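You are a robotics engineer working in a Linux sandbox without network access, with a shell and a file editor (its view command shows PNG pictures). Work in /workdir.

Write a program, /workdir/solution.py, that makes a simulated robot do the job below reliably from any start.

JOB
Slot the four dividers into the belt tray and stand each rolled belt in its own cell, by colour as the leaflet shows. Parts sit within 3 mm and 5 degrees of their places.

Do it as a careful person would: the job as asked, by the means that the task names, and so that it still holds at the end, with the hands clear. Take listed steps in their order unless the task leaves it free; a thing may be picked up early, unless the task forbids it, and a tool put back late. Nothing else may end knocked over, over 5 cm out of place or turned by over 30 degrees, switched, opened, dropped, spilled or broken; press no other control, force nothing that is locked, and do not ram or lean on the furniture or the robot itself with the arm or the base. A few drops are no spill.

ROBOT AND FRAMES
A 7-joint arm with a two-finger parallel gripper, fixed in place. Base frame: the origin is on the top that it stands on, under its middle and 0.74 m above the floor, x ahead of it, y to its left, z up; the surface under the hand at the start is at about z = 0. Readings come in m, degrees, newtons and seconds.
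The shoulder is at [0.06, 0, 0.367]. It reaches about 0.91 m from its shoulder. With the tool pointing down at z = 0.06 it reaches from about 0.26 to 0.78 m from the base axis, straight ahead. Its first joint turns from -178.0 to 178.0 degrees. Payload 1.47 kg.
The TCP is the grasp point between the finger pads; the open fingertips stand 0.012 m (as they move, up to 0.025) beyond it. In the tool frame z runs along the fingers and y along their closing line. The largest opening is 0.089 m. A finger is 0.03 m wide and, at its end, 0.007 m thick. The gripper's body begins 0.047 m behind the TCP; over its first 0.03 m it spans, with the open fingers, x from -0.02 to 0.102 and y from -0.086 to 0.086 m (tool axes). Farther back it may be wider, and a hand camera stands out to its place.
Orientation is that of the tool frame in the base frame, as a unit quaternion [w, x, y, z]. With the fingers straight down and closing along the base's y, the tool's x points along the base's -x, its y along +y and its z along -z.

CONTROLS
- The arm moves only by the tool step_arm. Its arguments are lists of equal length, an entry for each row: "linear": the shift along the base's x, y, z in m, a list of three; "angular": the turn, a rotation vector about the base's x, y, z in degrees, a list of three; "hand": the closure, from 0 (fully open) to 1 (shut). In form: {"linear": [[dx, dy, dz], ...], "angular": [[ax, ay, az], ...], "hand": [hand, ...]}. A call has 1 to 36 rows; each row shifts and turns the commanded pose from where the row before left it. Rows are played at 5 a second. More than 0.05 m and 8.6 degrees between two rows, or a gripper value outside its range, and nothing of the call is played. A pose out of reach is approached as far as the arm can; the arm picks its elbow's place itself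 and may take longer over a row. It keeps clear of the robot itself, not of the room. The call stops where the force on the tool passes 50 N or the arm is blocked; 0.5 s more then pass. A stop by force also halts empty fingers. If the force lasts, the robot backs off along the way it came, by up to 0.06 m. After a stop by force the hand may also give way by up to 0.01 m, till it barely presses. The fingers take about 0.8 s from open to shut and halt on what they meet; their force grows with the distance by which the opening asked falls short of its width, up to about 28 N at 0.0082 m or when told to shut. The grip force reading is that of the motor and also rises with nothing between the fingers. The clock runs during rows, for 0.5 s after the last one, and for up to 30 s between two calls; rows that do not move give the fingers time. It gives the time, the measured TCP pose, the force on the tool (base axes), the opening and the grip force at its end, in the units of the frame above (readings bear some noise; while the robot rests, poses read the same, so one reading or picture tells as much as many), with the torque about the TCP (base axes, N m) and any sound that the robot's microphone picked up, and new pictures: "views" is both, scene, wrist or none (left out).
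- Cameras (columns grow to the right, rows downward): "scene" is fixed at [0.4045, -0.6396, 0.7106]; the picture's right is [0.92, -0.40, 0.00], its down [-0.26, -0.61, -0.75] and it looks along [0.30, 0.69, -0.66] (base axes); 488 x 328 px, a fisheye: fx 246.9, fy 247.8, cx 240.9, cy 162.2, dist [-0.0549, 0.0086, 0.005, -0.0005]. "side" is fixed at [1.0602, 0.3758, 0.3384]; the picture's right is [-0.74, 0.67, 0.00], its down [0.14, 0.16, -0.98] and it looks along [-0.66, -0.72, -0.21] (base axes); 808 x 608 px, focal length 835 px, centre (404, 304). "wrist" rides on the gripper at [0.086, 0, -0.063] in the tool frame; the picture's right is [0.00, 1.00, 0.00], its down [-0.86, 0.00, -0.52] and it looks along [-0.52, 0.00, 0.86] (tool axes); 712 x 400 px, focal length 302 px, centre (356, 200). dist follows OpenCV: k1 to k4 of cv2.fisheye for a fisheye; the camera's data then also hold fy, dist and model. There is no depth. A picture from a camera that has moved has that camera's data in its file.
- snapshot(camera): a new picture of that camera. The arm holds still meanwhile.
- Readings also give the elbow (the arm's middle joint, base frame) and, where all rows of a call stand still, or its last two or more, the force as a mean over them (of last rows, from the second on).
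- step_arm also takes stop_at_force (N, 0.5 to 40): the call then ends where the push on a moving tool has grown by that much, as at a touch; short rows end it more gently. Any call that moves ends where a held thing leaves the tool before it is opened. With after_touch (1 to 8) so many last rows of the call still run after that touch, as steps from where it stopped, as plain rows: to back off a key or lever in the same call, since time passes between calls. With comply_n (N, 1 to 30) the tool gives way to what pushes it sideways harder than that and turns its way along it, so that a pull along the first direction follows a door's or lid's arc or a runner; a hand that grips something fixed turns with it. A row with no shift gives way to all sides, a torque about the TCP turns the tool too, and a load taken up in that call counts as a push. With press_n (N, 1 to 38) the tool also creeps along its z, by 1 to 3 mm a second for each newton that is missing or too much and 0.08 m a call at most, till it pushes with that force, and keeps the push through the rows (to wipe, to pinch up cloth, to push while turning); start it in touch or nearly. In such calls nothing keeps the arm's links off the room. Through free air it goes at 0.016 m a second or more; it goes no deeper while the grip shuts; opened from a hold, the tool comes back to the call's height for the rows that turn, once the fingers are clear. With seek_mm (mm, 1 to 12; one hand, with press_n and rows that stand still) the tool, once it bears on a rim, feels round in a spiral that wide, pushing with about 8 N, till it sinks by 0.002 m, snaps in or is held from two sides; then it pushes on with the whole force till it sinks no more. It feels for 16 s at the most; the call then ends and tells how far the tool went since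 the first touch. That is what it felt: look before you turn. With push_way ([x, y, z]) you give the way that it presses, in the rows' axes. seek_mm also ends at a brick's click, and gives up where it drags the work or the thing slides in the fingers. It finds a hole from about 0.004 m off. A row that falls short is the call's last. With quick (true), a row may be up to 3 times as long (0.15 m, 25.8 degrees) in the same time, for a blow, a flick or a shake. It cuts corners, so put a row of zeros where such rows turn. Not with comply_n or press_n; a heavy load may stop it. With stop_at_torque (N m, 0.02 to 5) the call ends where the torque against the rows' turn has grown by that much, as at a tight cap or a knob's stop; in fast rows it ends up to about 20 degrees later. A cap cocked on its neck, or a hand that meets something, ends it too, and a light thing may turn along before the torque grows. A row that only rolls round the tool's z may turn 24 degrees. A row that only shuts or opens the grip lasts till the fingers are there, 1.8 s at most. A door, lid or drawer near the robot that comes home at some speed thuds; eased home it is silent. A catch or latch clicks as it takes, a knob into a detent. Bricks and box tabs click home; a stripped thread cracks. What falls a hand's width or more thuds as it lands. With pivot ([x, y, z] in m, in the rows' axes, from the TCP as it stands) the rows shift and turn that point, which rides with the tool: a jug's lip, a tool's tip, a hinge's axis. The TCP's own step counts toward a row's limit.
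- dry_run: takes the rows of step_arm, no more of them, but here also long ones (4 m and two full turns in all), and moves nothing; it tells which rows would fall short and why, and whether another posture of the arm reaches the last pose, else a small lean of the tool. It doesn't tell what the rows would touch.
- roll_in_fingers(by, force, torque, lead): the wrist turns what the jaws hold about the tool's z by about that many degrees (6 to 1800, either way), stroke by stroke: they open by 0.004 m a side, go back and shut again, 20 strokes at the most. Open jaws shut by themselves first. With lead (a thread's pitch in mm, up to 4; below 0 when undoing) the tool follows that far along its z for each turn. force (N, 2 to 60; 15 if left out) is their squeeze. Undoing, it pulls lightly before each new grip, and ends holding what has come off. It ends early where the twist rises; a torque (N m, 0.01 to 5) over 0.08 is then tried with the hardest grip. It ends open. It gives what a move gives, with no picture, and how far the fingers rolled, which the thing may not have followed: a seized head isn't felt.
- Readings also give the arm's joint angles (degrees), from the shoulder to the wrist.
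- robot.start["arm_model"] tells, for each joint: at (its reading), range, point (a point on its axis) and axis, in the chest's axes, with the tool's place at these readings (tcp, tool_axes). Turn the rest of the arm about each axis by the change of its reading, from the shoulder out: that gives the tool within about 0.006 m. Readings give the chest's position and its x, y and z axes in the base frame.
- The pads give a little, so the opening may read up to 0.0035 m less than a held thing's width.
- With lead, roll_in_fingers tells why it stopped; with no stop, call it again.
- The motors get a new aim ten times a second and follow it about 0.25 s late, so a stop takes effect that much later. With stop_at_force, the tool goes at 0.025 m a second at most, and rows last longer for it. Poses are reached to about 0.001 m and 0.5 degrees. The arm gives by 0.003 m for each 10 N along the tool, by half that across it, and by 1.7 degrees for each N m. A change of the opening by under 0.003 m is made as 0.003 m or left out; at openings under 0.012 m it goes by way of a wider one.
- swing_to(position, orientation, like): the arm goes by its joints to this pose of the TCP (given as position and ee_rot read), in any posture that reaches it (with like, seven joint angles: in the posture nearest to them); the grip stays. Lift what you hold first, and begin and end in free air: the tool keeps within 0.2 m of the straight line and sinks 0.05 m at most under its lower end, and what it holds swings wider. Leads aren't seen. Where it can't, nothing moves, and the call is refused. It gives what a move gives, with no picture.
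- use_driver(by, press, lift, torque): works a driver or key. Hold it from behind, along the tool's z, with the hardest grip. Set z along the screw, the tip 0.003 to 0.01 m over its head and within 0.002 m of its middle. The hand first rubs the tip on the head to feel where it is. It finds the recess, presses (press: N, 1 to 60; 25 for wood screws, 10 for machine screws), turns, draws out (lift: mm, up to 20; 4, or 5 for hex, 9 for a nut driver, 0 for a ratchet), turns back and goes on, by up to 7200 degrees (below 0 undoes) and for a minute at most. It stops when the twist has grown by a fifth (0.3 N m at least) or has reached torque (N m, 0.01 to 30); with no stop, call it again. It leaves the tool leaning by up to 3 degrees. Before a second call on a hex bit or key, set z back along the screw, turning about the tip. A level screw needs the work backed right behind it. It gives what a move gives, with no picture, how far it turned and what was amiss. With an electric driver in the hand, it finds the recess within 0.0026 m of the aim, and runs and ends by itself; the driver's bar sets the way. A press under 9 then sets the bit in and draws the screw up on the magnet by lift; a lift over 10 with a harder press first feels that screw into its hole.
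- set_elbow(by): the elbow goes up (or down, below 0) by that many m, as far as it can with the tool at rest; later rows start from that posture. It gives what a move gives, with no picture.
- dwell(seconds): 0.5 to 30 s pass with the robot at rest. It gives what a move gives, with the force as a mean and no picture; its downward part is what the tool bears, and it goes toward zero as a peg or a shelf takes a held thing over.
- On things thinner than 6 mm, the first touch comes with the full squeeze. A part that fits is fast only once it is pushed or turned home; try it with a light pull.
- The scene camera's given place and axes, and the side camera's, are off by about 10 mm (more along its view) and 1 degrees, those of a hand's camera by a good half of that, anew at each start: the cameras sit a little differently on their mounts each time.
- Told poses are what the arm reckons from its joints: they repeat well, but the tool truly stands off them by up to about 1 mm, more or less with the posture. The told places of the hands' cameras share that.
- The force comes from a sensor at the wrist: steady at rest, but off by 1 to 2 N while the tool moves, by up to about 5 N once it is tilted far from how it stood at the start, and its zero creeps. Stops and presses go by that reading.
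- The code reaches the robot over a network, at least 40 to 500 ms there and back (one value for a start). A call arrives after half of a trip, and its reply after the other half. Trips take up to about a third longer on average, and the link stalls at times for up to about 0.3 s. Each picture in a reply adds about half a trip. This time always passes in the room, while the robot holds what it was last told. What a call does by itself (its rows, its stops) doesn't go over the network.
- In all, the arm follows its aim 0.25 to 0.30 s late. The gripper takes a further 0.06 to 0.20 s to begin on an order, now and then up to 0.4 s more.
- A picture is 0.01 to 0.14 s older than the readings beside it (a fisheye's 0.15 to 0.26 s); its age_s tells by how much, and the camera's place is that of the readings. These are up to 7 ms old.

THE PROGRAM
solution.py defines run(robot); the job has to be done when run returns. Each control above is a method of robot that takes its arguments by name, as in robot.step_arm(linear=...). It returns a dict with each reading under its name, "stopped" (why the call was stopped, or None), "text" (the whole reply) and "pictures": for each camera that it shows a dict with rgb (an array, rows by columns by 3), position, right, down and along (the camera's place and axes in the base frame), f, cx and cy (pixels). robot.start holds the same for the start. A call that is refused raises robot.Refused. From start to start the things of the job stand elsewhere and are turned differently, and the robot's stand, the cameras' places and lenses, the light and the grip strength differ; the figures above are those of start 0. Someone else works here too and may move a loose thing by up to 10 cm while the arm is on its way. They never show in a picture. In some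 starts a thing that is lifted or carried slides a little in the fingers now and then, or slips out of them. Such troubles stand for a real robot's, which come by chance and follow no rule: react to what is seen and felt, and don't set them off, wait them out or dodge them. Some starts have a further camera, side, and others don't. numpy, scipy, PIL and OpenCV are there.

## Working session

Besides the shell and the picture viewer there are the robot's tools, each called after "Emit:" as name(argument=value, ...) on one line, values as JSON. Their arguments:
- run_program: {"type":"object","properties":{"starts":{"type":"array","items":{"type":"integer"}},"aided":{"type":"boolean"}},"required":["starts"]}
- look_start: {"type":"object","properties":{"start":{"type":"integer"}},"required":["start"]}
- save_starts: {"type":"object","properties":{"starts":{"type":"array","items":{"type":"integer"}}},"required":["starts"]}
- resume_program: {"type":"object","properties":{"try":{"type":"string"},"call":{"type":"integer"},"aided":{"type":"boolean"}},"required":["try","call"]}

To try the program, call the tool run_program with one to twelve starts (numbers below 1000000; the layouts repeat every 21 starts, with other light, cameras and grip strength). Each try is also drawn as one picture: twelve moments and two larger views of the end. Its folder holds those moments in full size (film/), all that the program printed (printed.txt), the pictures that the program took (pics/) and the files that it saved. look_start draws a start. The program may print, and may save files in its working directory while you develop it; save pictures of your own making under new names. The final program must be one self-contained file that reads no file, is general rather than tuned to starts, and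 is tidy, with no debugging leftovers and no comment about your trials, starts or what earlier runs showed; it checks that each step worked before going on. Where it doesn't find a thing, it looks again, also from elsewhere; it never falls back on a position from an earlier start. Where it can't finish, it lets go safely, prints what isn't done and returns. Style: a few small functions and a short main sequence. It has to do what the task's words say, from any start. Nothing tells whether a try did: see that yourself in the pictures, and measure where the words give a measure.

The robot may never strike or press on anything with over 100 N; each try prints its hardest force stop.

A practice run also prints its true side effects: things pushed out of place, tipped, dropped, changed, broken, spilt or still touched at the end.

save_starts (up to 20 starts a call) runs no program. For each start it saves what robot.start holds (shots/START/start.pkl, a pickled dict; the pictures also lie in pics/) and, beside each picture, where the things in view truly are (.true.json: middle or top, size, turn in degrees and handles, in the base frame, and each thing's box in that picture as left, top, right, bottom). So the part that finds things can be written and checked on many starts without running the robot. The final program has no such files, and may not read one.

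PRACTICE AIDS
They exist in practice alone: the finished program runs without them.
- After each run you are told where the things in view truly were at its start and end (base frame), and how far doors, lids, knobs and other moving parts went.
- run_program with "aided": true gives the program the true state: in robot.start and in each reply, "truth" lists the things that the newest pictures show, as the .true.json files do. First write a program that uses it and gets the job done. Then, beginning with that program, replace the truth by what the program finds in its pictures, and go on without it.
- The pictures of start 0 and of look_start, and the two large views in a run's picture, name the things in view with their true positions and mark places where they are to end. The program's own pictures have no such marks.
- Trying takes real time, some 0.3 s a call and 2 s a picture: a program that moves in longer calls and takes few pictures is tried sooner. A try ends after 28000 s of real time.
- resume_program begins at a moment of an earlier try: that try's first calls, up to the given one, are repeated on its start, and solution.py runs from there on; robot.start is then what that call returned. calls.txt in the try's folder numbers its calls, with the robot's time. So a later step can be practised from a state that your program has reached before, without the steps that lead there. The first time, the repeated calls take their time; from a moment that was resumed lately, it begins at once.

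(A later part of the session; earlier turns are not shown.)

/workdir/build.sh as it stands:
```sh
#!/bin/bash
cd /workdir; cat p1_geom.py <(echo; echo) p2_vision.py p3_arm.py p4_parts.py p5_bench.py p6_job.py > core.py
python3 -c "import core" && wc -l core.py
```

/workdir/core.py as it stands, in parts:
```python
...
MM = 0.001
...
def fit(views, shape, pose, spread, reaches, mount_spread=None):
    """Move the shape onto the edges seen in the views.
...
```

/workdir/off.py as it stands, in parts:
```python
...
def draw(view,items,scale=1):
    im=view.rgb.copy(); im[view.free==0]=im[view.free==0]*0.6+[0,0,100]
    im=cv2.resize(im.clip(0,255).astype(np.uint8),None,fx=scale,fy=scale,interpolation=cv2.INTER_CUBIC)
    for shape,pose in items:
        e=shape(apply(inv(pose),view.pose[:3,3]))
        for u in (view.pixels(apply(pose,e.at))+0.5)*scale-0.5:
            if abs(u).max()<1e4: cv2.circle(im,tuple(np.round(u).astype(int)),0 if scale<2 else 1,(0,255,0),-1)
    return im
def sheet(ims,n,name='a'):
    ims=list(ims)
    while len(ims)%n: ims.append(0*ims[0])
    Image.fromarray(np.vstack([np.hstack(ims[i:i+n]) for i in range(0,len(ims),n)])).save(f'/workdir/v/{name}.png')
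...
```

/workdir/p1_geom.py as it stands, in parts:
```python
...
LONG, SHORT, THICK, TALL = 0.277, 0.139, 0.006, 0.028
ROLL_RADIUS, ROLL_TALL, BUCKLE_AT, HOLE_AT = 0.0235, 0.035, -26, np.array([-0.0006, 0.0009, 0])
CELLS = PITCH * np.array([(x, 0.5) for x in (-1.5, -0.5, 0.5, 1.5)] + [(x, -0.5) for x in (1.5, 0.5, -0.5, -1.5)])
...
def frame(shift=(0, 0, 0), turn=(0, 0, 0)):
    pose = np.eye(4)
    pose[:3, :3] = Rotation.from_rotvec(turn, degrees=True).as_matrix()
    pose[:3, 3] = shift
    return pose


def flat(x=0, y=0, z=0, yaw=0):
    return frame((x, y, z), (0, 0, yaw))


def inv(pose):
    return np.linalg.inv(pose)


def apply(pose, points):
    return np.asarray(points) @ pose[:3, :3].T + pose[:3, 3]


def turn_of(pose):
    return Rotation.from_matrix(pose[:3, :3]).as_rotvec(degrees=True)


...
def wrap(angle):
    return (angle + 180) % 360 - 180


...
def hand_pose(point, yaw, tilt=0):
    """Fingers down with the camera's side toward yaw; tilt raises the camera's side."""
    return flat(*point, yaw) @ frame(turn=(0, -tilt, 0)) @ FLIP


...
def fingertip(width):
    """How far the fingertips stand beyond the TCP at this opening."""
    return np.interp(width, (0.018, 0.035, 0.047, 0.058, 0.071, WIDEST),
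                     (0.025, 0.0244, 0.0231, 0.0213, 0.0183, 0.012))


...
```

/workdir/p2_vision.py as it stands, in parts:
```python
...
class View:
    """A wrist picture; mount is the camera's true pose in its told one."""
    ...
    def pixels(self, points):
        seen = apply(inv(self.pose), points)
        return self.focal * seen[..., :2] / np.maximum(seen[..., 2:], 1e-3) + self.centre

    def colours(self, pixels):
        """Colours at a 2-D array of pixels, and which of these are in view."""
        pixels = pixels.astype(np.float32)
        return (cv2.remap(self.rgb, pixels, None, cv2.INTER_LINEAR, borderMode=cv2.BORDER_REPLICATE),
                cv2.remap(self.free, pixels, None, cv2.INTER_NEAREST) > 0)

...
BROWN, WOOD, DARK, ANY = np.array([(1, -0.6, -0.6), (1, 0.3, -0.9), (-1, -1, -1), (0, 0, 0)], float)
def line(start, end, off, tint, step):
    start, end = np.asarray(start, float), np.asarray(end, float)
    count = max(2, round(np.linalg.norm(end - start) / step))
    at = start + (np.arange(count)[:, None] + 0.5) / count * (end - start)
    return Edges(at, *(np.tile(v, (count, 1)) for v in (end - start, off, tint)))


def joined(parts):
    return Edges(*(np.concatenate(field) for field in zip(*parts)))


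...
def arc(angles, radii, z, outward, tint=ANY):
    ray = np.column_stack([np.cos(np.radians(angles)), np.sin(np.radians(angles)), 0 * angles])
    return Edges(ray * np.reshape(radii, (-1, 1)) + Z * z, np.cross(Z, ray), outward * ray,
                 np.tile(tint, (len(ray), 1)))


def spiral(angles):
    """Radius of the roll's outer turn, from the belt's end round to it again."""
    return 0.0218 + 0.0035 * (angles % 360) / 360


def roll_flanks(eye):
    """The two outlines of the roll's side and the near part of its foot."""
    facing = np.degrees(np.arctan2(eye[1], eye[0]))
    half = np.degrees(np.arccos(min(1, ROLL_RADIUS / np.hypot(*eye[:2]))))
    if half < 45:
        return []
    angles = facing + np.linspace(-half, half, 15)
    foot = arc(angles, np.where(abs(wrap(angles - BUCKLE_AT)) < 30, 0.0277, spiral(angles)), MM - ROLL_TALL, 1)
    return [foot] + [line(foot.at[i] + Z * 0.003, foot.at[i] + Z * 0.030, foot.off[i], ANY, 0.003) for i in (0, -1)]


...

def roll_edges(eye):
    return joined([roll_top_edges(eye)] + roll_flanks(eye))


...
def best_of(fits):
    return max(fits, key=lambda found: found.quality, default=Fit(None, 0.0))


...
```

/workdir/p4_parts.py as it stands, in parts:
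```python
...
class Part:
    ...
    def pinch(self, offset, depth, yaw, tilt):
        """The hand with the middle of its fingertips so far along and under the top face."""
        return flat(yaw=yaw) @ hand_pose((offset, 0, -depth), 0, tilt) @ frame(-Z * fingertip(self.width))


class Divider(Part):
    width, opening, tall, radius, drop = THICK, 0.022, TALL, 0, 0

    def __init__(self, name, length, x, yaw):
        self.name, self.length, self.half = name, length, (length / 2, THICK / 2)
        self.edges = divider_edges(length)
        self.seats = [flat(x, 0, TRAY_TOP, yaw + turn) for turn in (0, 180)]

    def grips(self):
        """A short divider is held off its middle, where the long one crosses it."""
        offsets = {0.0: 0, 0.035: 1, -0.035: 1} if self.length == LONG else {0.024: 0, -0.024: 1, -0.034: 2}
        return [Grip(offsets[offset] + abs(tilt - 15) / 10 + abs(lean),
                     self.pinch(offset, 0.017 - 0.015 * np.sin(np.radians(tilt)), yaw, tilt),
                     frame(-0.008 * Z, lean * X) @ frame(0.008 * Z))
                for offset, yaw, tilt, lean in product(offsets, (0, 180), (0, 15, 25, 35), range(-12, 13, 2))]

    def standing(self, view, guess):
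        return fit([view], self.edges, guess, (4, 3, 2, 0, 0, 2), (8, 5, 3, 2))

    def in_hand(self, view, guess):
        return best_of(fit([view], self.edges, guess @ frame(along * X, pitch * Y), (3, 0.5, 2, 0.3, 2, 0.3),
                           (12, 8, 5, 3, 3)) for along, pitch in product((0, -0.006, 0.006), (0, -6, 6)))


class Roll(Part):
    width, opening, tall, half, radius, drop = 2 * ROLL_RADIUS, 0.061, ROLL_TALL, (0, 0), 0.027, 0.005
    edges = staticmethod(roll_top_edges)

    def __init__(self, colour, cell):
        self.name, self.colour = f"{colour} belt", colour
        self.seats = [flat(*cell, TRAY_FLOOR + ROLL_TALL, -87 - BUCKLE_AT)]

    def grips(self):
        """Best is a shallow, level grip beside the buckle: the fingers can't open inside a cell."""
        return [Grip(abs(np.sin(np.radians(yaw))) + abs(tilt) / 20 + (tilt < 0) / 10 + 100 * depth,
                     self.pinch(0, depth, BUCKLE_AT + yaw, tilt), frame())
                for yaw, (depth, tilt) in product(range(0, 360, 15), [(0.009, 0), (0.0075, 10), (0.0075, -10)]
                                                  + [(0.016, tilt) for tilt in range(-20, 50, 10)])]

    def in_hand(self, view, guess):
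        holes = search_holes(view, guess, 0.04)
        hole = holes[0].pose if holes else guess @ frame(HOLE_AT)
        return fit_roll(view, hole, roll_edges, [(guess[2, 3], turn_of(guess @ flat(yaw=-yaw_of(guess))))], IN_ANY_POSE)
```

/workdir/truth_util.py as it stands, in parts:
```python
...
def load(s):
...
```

View /workdir/v/a.png

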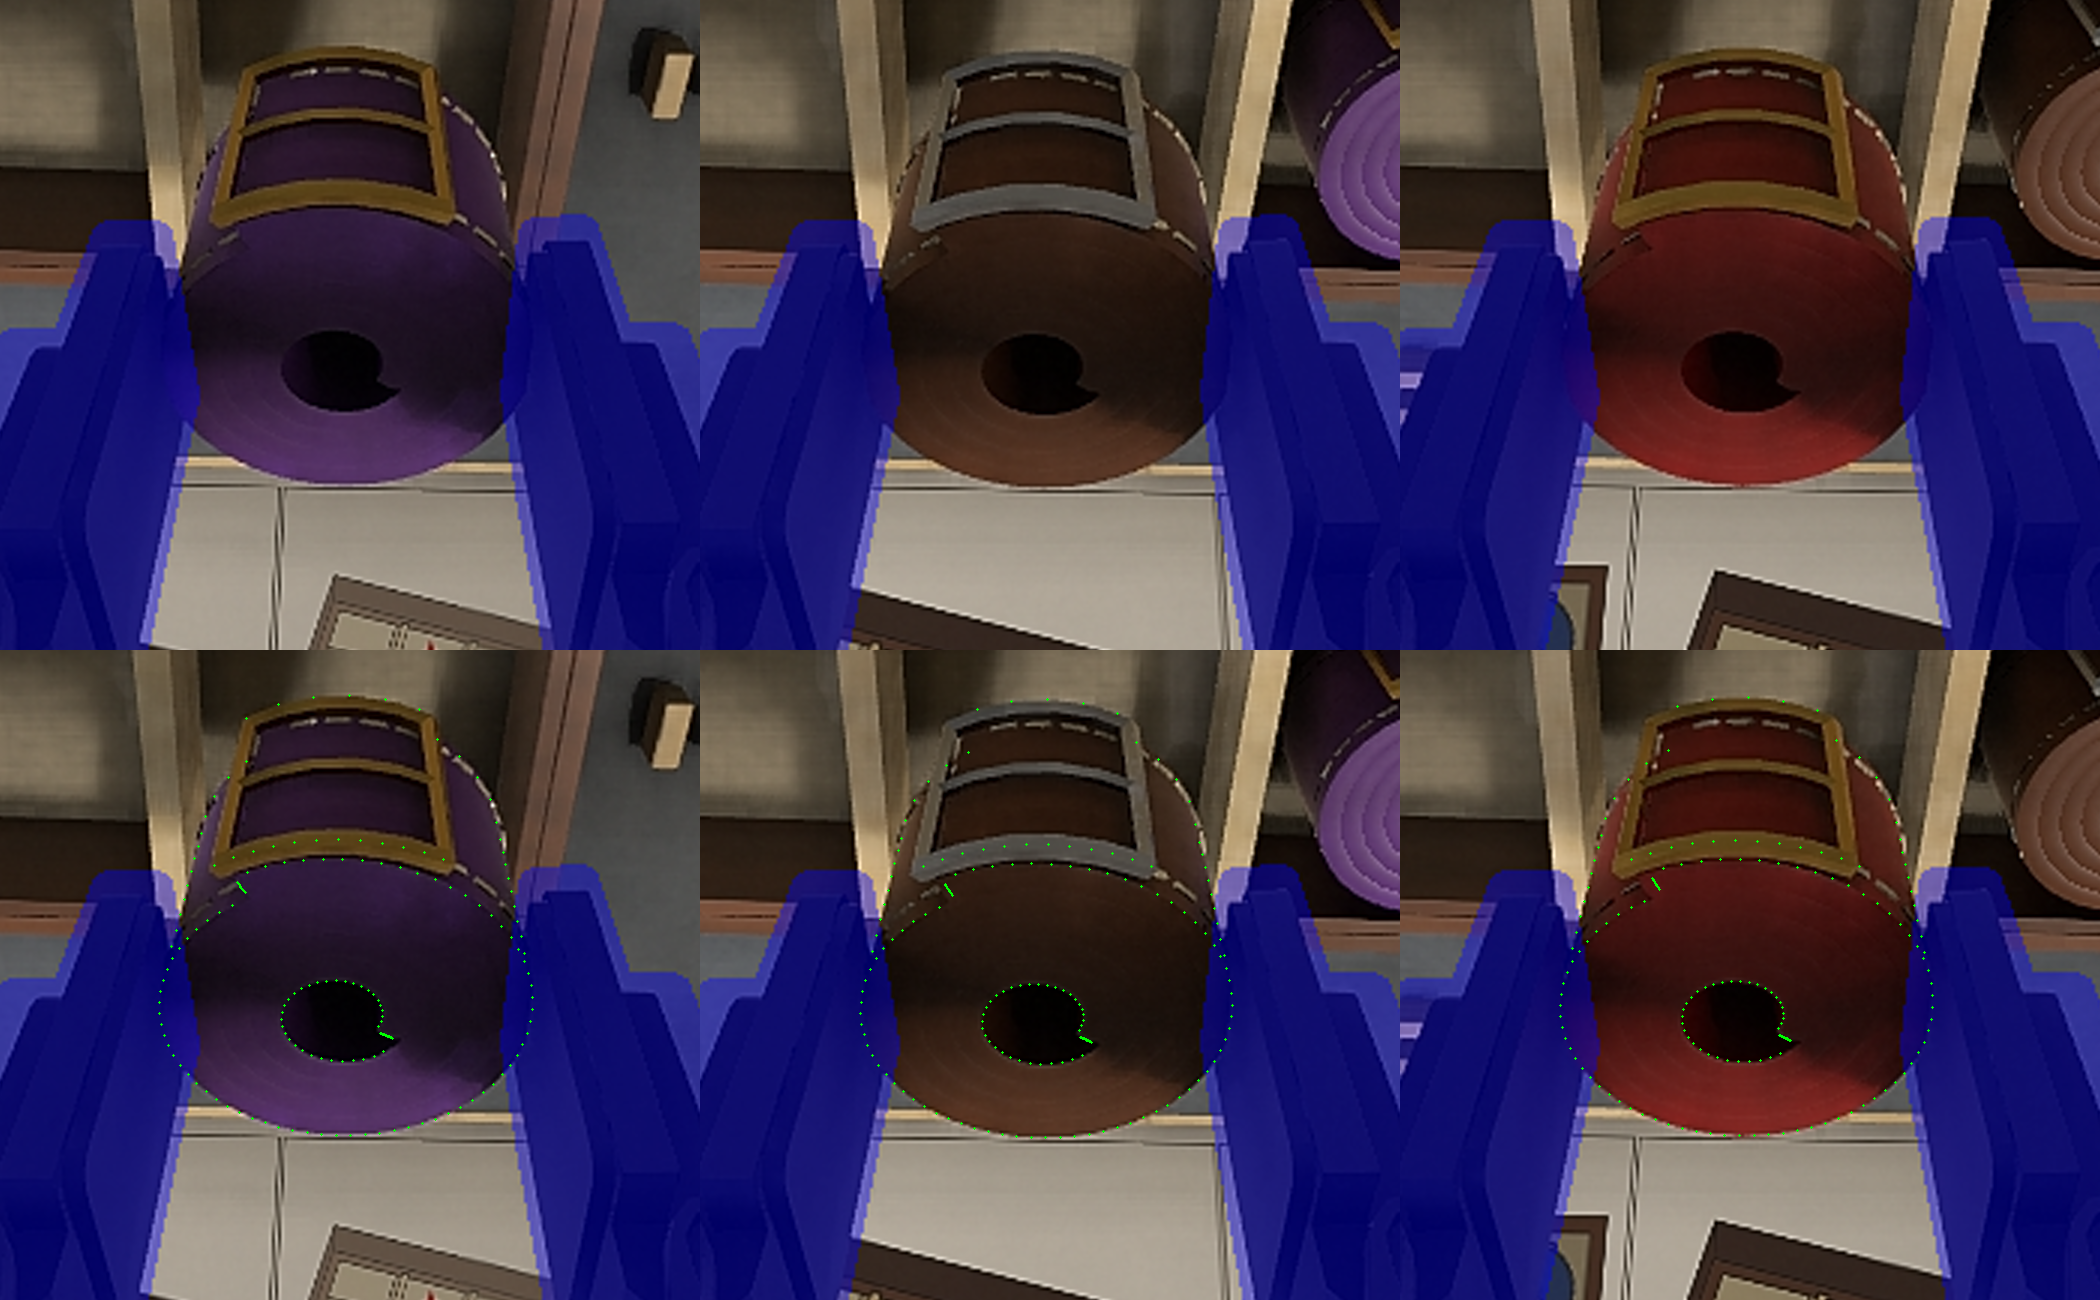

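```bash
cd /workdir && cat > t9.py <<'E'
from off import *
log=pickle.load(open('runs/010_start1/log.pkl','rb'))
M=frame(np.array((2.85,-1.02,-2.14))*MM,(-.2,.06,.51))
ims=[]
def unroll(v,pose,r=0.0277):
    a=np.radians(np.arange(-76,24,0.2)); z=np.arange(0.004,-0.039,-0.0001)
    P=np.stack(np.broadcast_arrays(r*np.cos(a)[None],r*np.sin(a)[None],z[:,None]),-1)
    im=v.colours(v.pixels(apply(pose,P)))[0].clip(0,255)
    im=(255*(im/255)**0.7).astype(np.uint8)
    for k in range(0,500,50): im[:,k]//=2
    for k in range(40,430,50): im[k]//=2
    return im
for i,name,yaw in ((504,'purple',0),(534,'brown',180),(565,'red',0)):
    r=log[i][2]; v=View(r,M); t=[t for t in r['truth'] if name in t['name']][0]
    tp=flat(*t['centre'][:2],t['centre'][2]+0.0175,t['yaw'])@flat(-0.002,0.0008)
    f2=fit([v],roll_top_edges,tp,(1,1,1,.5,.5,.3),(4,3,2,2))
    ims.append(unroll(v,f2.pose))
for i,name,yaw in ((496,'purple',0),(526,'brown',180),(557,'red',0)):
    i=[j for j in range(i-3,i+3) if log[j][2].get('pictures')][0]
    r=log[i][2]; v=View(r,M); t=[t for t in r['truth'] if name in t['name']][0]
    tp=flat(*t['centre'][:2],t['centre'][2]+0.0175,t['yaw'])@flat(-0.002,0.0008)
    f2=fit([v],roll_top_edges,tp,(1,1,1,.5,.5,.3),(4,3,2,2))
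    ims.append(unroll(v,f2.pose))
sheet(ims,3)
E
python3 t9.py
```

```text
(no output)
```

View /workdir/v/a.png

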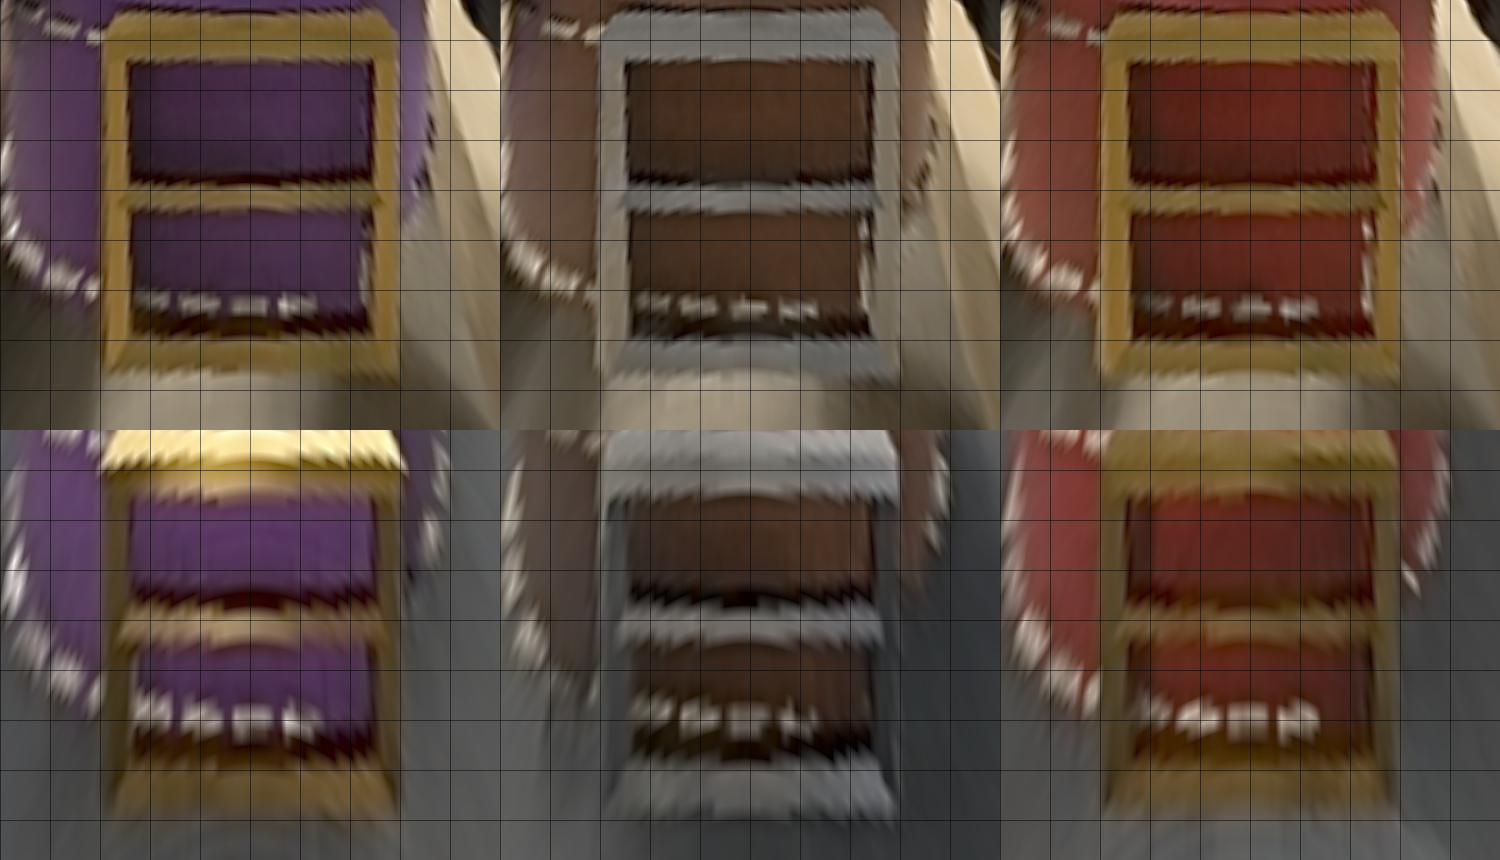

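```bash
cd /workdir && python3 - <<'E'
s=open('p2_vision.py').read()
a=s.index('def roll_flanks'); b=s.index('def roll_edges')
s=s[:a]+'''def uprights(edges):
    return [line(at - Z * (at[2] + 0.003), at - Z * (at[2] + 0.029), off, ANY, 0.0026) for at, off in edges]


def roll_flanks(eye):
    """The two outlines of the roll's side, the near part of its foot, and the buckle's uprights."""
    facing = np.degrees(np.arctan2(eye[1], eye[0]))
    half = np.degrees(np.arccos(min(1, ROLL_RADIUS / np.hypot(*eye[:2]))))
    if half < 45:
        return []
    angles = facing + np.linspace(-half, half, 15)
    foot = arc(angles, np.where(abs(wrap(angles - BUCKLE_AT)) < 30, BUCKLE_RADIUS, spiral(angles)), MM - ROLL_TALL, 1)
    angles = BUCKLE_AT + np.array([-29.8, -24.7, 24.7, 29.8])
    buckle = arc(angles[abs(wrap(angles - facing)) < half - 15], BUCKLE_RADIUS, 0, 1)
    return [foot] + uprights(zip(foot.at[::14], foot.off[::14])) + uprights(zip(buckle.at, buckle.along))


def roll_top_edges(eye):
    outer, inner, buckle = np.arange(6, 360, 5.0), np.arange(-135, 205, 10.0), np.arange(-53, 3, 5.0)
    notch = flat(yaw=214)[:3, :2].T
    return joined([arc(outer, spiral(outer), 0, 1), arc(inner, 0.0066 + 0.0035 * inner / 360, 0, -1, -DARK),
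                   arc(buckle, BUCKLE_RADIUS, 0, 1), line(X * 0.0226, X * 0.0245, Y, ANY, 0.2 * MM),
                   line(notch[0] * 0.0059, notch[0] * 0.0078, -notch[1], -DARK, 0.15 * MM)])


'''+s[b:]
open('p2_vision.py','w').write(s)
s=open('p1_geom.py').read()
s=s.replace("ROLL_RADIUS, ROLL_TALL, BUCKLE_AT, HOLE_AT = 0.0235, 0.035, -26, np.array([-0.0006, 0.0009, 0])","ROLL_RADIUS, ROLL_TALL, HOLE_AT = 0.0235, 0.035, np.array([-0.0006, 0.0009, 0])\nBUCKLE_RADIUS, BUCKLE_AT = 0.0277, -26")
open('p1_geom.py','w').write(s)
s=open('p4_parts.py').read()
s=s.replace('''        return flat(yaw=yaw) @ hand_pose((offset, 0, -depth), 0, tilt) @ frame(-Z * fingertip(self.width))
''','''        return flat(yaw=yaw) @ hand_pose((offset, 0, -depth), 0, tilt) @ frame(-Z * fingertip(self.width))

    def in_hand(self, view, guess):
        """Its pose between the fingers: about as guessed, unless another fits clearly better."""
        steady, slid = fit([view], self.edges, guess, self.play, (4, 3, 2, 2)), self.slid(view, guess)
        return slid if slid.quality > steady.quality + 0.06 else steady
''')
s=s.replace('''    def in_hand(self, view, guess):
        return best_of(fit([view], self.edges, guess @ frame(along * X, pitch * Y), (3, 0.5, 2, 0.3, 2, 0.3),
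                           (12, 8, 5, 3, 3)) for along, pitch in product((0, -0.006, 0.006), (0, -6, 6)))''','''    def slid(self, view, guess):
        return best_of(fit([view], self.edges, guess @ frame((along, 0, down), pitch * Y), (3, 0.5, 3, 0.3, 3, 0.3),
                           (12, 8, 5, 3, 2, 2))
                       for along, down, pitch in product((0, -0.006, 0.006), (0, -0.006), (0, -6, 6)))''')
s=s.replace('''    def in_hand(self, view, guess):
        holes =''','''    def slid(self, view, guess):
        holes =''')
s=s.replace("    width, opening, tall, radius, drop = THICK, 0.022, TALL, 0, 0\n","    width, opening, tall, radius, drop = THICK, 0.022, TALL, 0, 0\n    play = (1, 0.5, 0.3, 0.1, 0.2, 0.3)\n")
s=s.replace("    edges = staticmethod(roll_top_edges)\n","    play, edges = (1.5, 1.5, 0.5, 0.5, 0.5, 2), staticmethod(roll_edges)\n")
open('p4_parts.py','w').write(s)
E
./build.sh; cat > t8.py <<'E'
from off import *
log=pickle.load(open('runs/010_start1/log.pkl','rb'))
M=frame(np.array((2.85,-1.02,-2.14))*MM,(-.2,.06,.51))
rng=np.random.default_rng(0)
def show(tp,f): e=inv(tp)@f.pose; return '%s %s q%.2f'%(e[:3,3]*1000,turn_of(e),f.quality)
for i,name,yaw in ((504,'purple',0),(534,'brown',180),(565,'red',0)):
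    r=log[i][2]; v=View(r,M); t=[t for t in r['truth'] if name in t['name']][0]
    tp=flat(*t['centre'][:2],t['centre'][2]+0.0175,t['yaw'])@flat(-0.002,0.0008)
    roll=Roll(name,CELLS[0])
    print(name,show(tp,roll.in_hand(v,tp)),'|',show(tp,roll.slid(v,tp)))
    for k in range(2): print('    ',show(tp,roll.in_hand(v,tp@frame(rng.normal(size=3)*0.003,rng.normal(size=3)*4))))
for i,L,g in ((40,LONG,(0,0.017,0,0)),(63,LONG,(0,0.017,0,0)),(399,SHORT,(0.024,0.017-0.015*0.2588,0,15)),(437,SHORT,(0.024,0.017-0.015*0.2588,0,15))):
    d=Divider('l',L,0,0); v=View(log[i][2],M); tp=v.tool@inv(d.pinch(*g))
    print(i,show(tp,d.in_hand(v,tp)),'|',show(tp,d.slid(v,tp)))
    for k in range(5):
        n=rng.normal(size=3); gs=tp@frame((n[0]*0.003,0,n[1]*0.003),Y*n[2]*3); print('    ',n*3,show(tp,d.in_hand(v,gs)))
E
python3 t8.py
```

```text
1085 core.py
purple [ 0.01  0.82 -0.14] [-0.01  0.11  0.38] q0.85 | [ 0.29  0.74 -0.01] [0.34 0.92 5.17] q0.68
     [ 1.62 -0.14  1.68] [ 0.36 -1.88 -0.72] q0.64
     [4.09 3.3  0.16] [  -0.3    -3.33 -150.47] q0.38
brown [-0.32  0.45  0.27] [-0.03 -0.05  0.09] q0.78 | [-0.09  0.31  0.46] [0.16 0.13 5.02] q0.67
     [-5.64  1.58 -3.42] [  0.1    3.96 122.28] q0.37
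     [ 1.39  2.5  -0.42] [ 5.58 -2.71  2.09] q0.32
red [-0.    0.88  0.31] [-0.09  0.06  0.63] q0.77 | [0.28 0.73 0.54] [0.09 0.46 5.62] q0.70
     [ 1.05  0.41 -1.92] [   0.67   -0.58 -160.85] q0.40
     [-2.94 -0.09 -0.59] [2.12 0.82 2.69] q0.39
40 [-0.67 -0.    0.03] [-0.   -0.02  0.01] q0.93 | [-0.57 -0.01  0.13] [-0.   -0.29 -0.  ] q0.94
     [-1.96 -0.39  2.35] [-0.47 -0.01  0.19] [-0.   -0.62 -0.01] q0.93
     [ 4.48 -3.78  4.54] [-0.58 -0.01  0.07] [-0.   -0.32 -0.  ] q0.94
     [4.04 2.34 0.79] [-0.59 -0.01  0.14] [-0.  -0.2  0. ] q0.94
     [-0.94  4.37  5.88] [-0.61 -0.01  0.07] [-0.   -0.22  0.  ] q0.94
     [5.4  3.95 1.07] [-0.63 -0.01  0.13] [ 0.   -0.11  0.01] q0.94
63 [-0.9   0.04  0.05] [ 0.   -0.02 -0.  ] q0.85 | [-0.54 -0.01  0.66] [-0.   -0.79 -0.02] q0.87
     [-3.62 -0.01  1.97] [-0.54 -0.    0.64] [-0.   -0.78 -0.02] q0.87
     [-3.87  1.19  1.29] [-0.51 -0.01  0.71] [-0.   -0.82 -0.02] q0.86
     [ 2.09 -3.55 -1.99] [-0.84  0.03 -0.  ] [ 0.   -0.33 -0.01] q0.86
     [-1.31 -3.51  5.22] [-0.83  0.03  0.03] [ 0.   -0.34 -0.01] q0.87
     [-1.49  0.99 -0.78] [-0.86  0.03 -0.03] [ 0.   -0.3  -0.01] q0.86
399 [ 0.78 -0.03 -0.01] [0.   0.03 0.  ] q0.92 | [ 4.61 -0.02 -5.69] [ 0.   -5.87 -0.01] q0.94
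     [4.75 3.96 1.9 ] [ 4.33 -0.09  3.97] [-0.    1.9  -0.01] q0.91
     [-6.61  0.16  2.05] [ 0.83 -0.03  0.21] [0.   0.34 0.  ] q0.93
     [ 3.01 -1.85  5.47] [ 0.62 -0.   -1.16] [0.   0.15 0.  ] q0.92
     [-3.96 -1.98  2.81] [ 0.58  0.01 -1.54] [0.   0.03 0.  ] q0.92
     [0.15 6.01 0.57] [ 1.64 -0.15  5.96] [-0.    0.58 -0.06] q0.88
437 [ 0.15 -0.05 -0.01] [ 0.    0.03 -0.01] q0.86 | [ 0.16 -0.04  0.17] [ 0.    0.39 -0.01] q0.89
     [-1.9  -1.13 -3.27] [ 0.02 -0.02 -0.78] [ 0.    0.41 -0.  ] q0.86
     [-3.83  1.89  1.74] [ 0.36 -0.08  1.44] [-0.    0.34 -0.01] q0.89
     [ 3.88 -2.26  5.07] [-0.09  0.01 -1.47] [ 0.    0.24 -0.  ] q0.86
     [-0.86  4.72 -1.3 ] [ 0.04 -0.01 -0.64] [ 0.   0.5 -0. ] q0.88
     [-2.21  0.75  3.09] [ 0.23 -0.05  0.66] [ 0.    0.53 -0.01] q0.89
```

```bash
cd /workdir && cat > t7.py <<'E'
from off import *
log=pickle.load(open('runs/010_start1/log.pkl','rb'))
M=frame(np.array((2.85,-1.02,-2.14))*MM,(-.2,.06,.51))
ims=[]
for i in (399,437,472):
    d=Divider('l',SHORT,0,0); v=View(log[i][2],M); tp=v.tool@inv(d.pinch(0.024,0.017-0.015*0.2588,0,15))
    ims.append(draw(v,[],3)[300:,900:1200]); ims.append(draw(v,[(d.edges,d.slid(v,tp).pose)],3)[300:,900:1200])
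sheet(ims,6)
E
python3 t7.py
```

```text
(no output)
```

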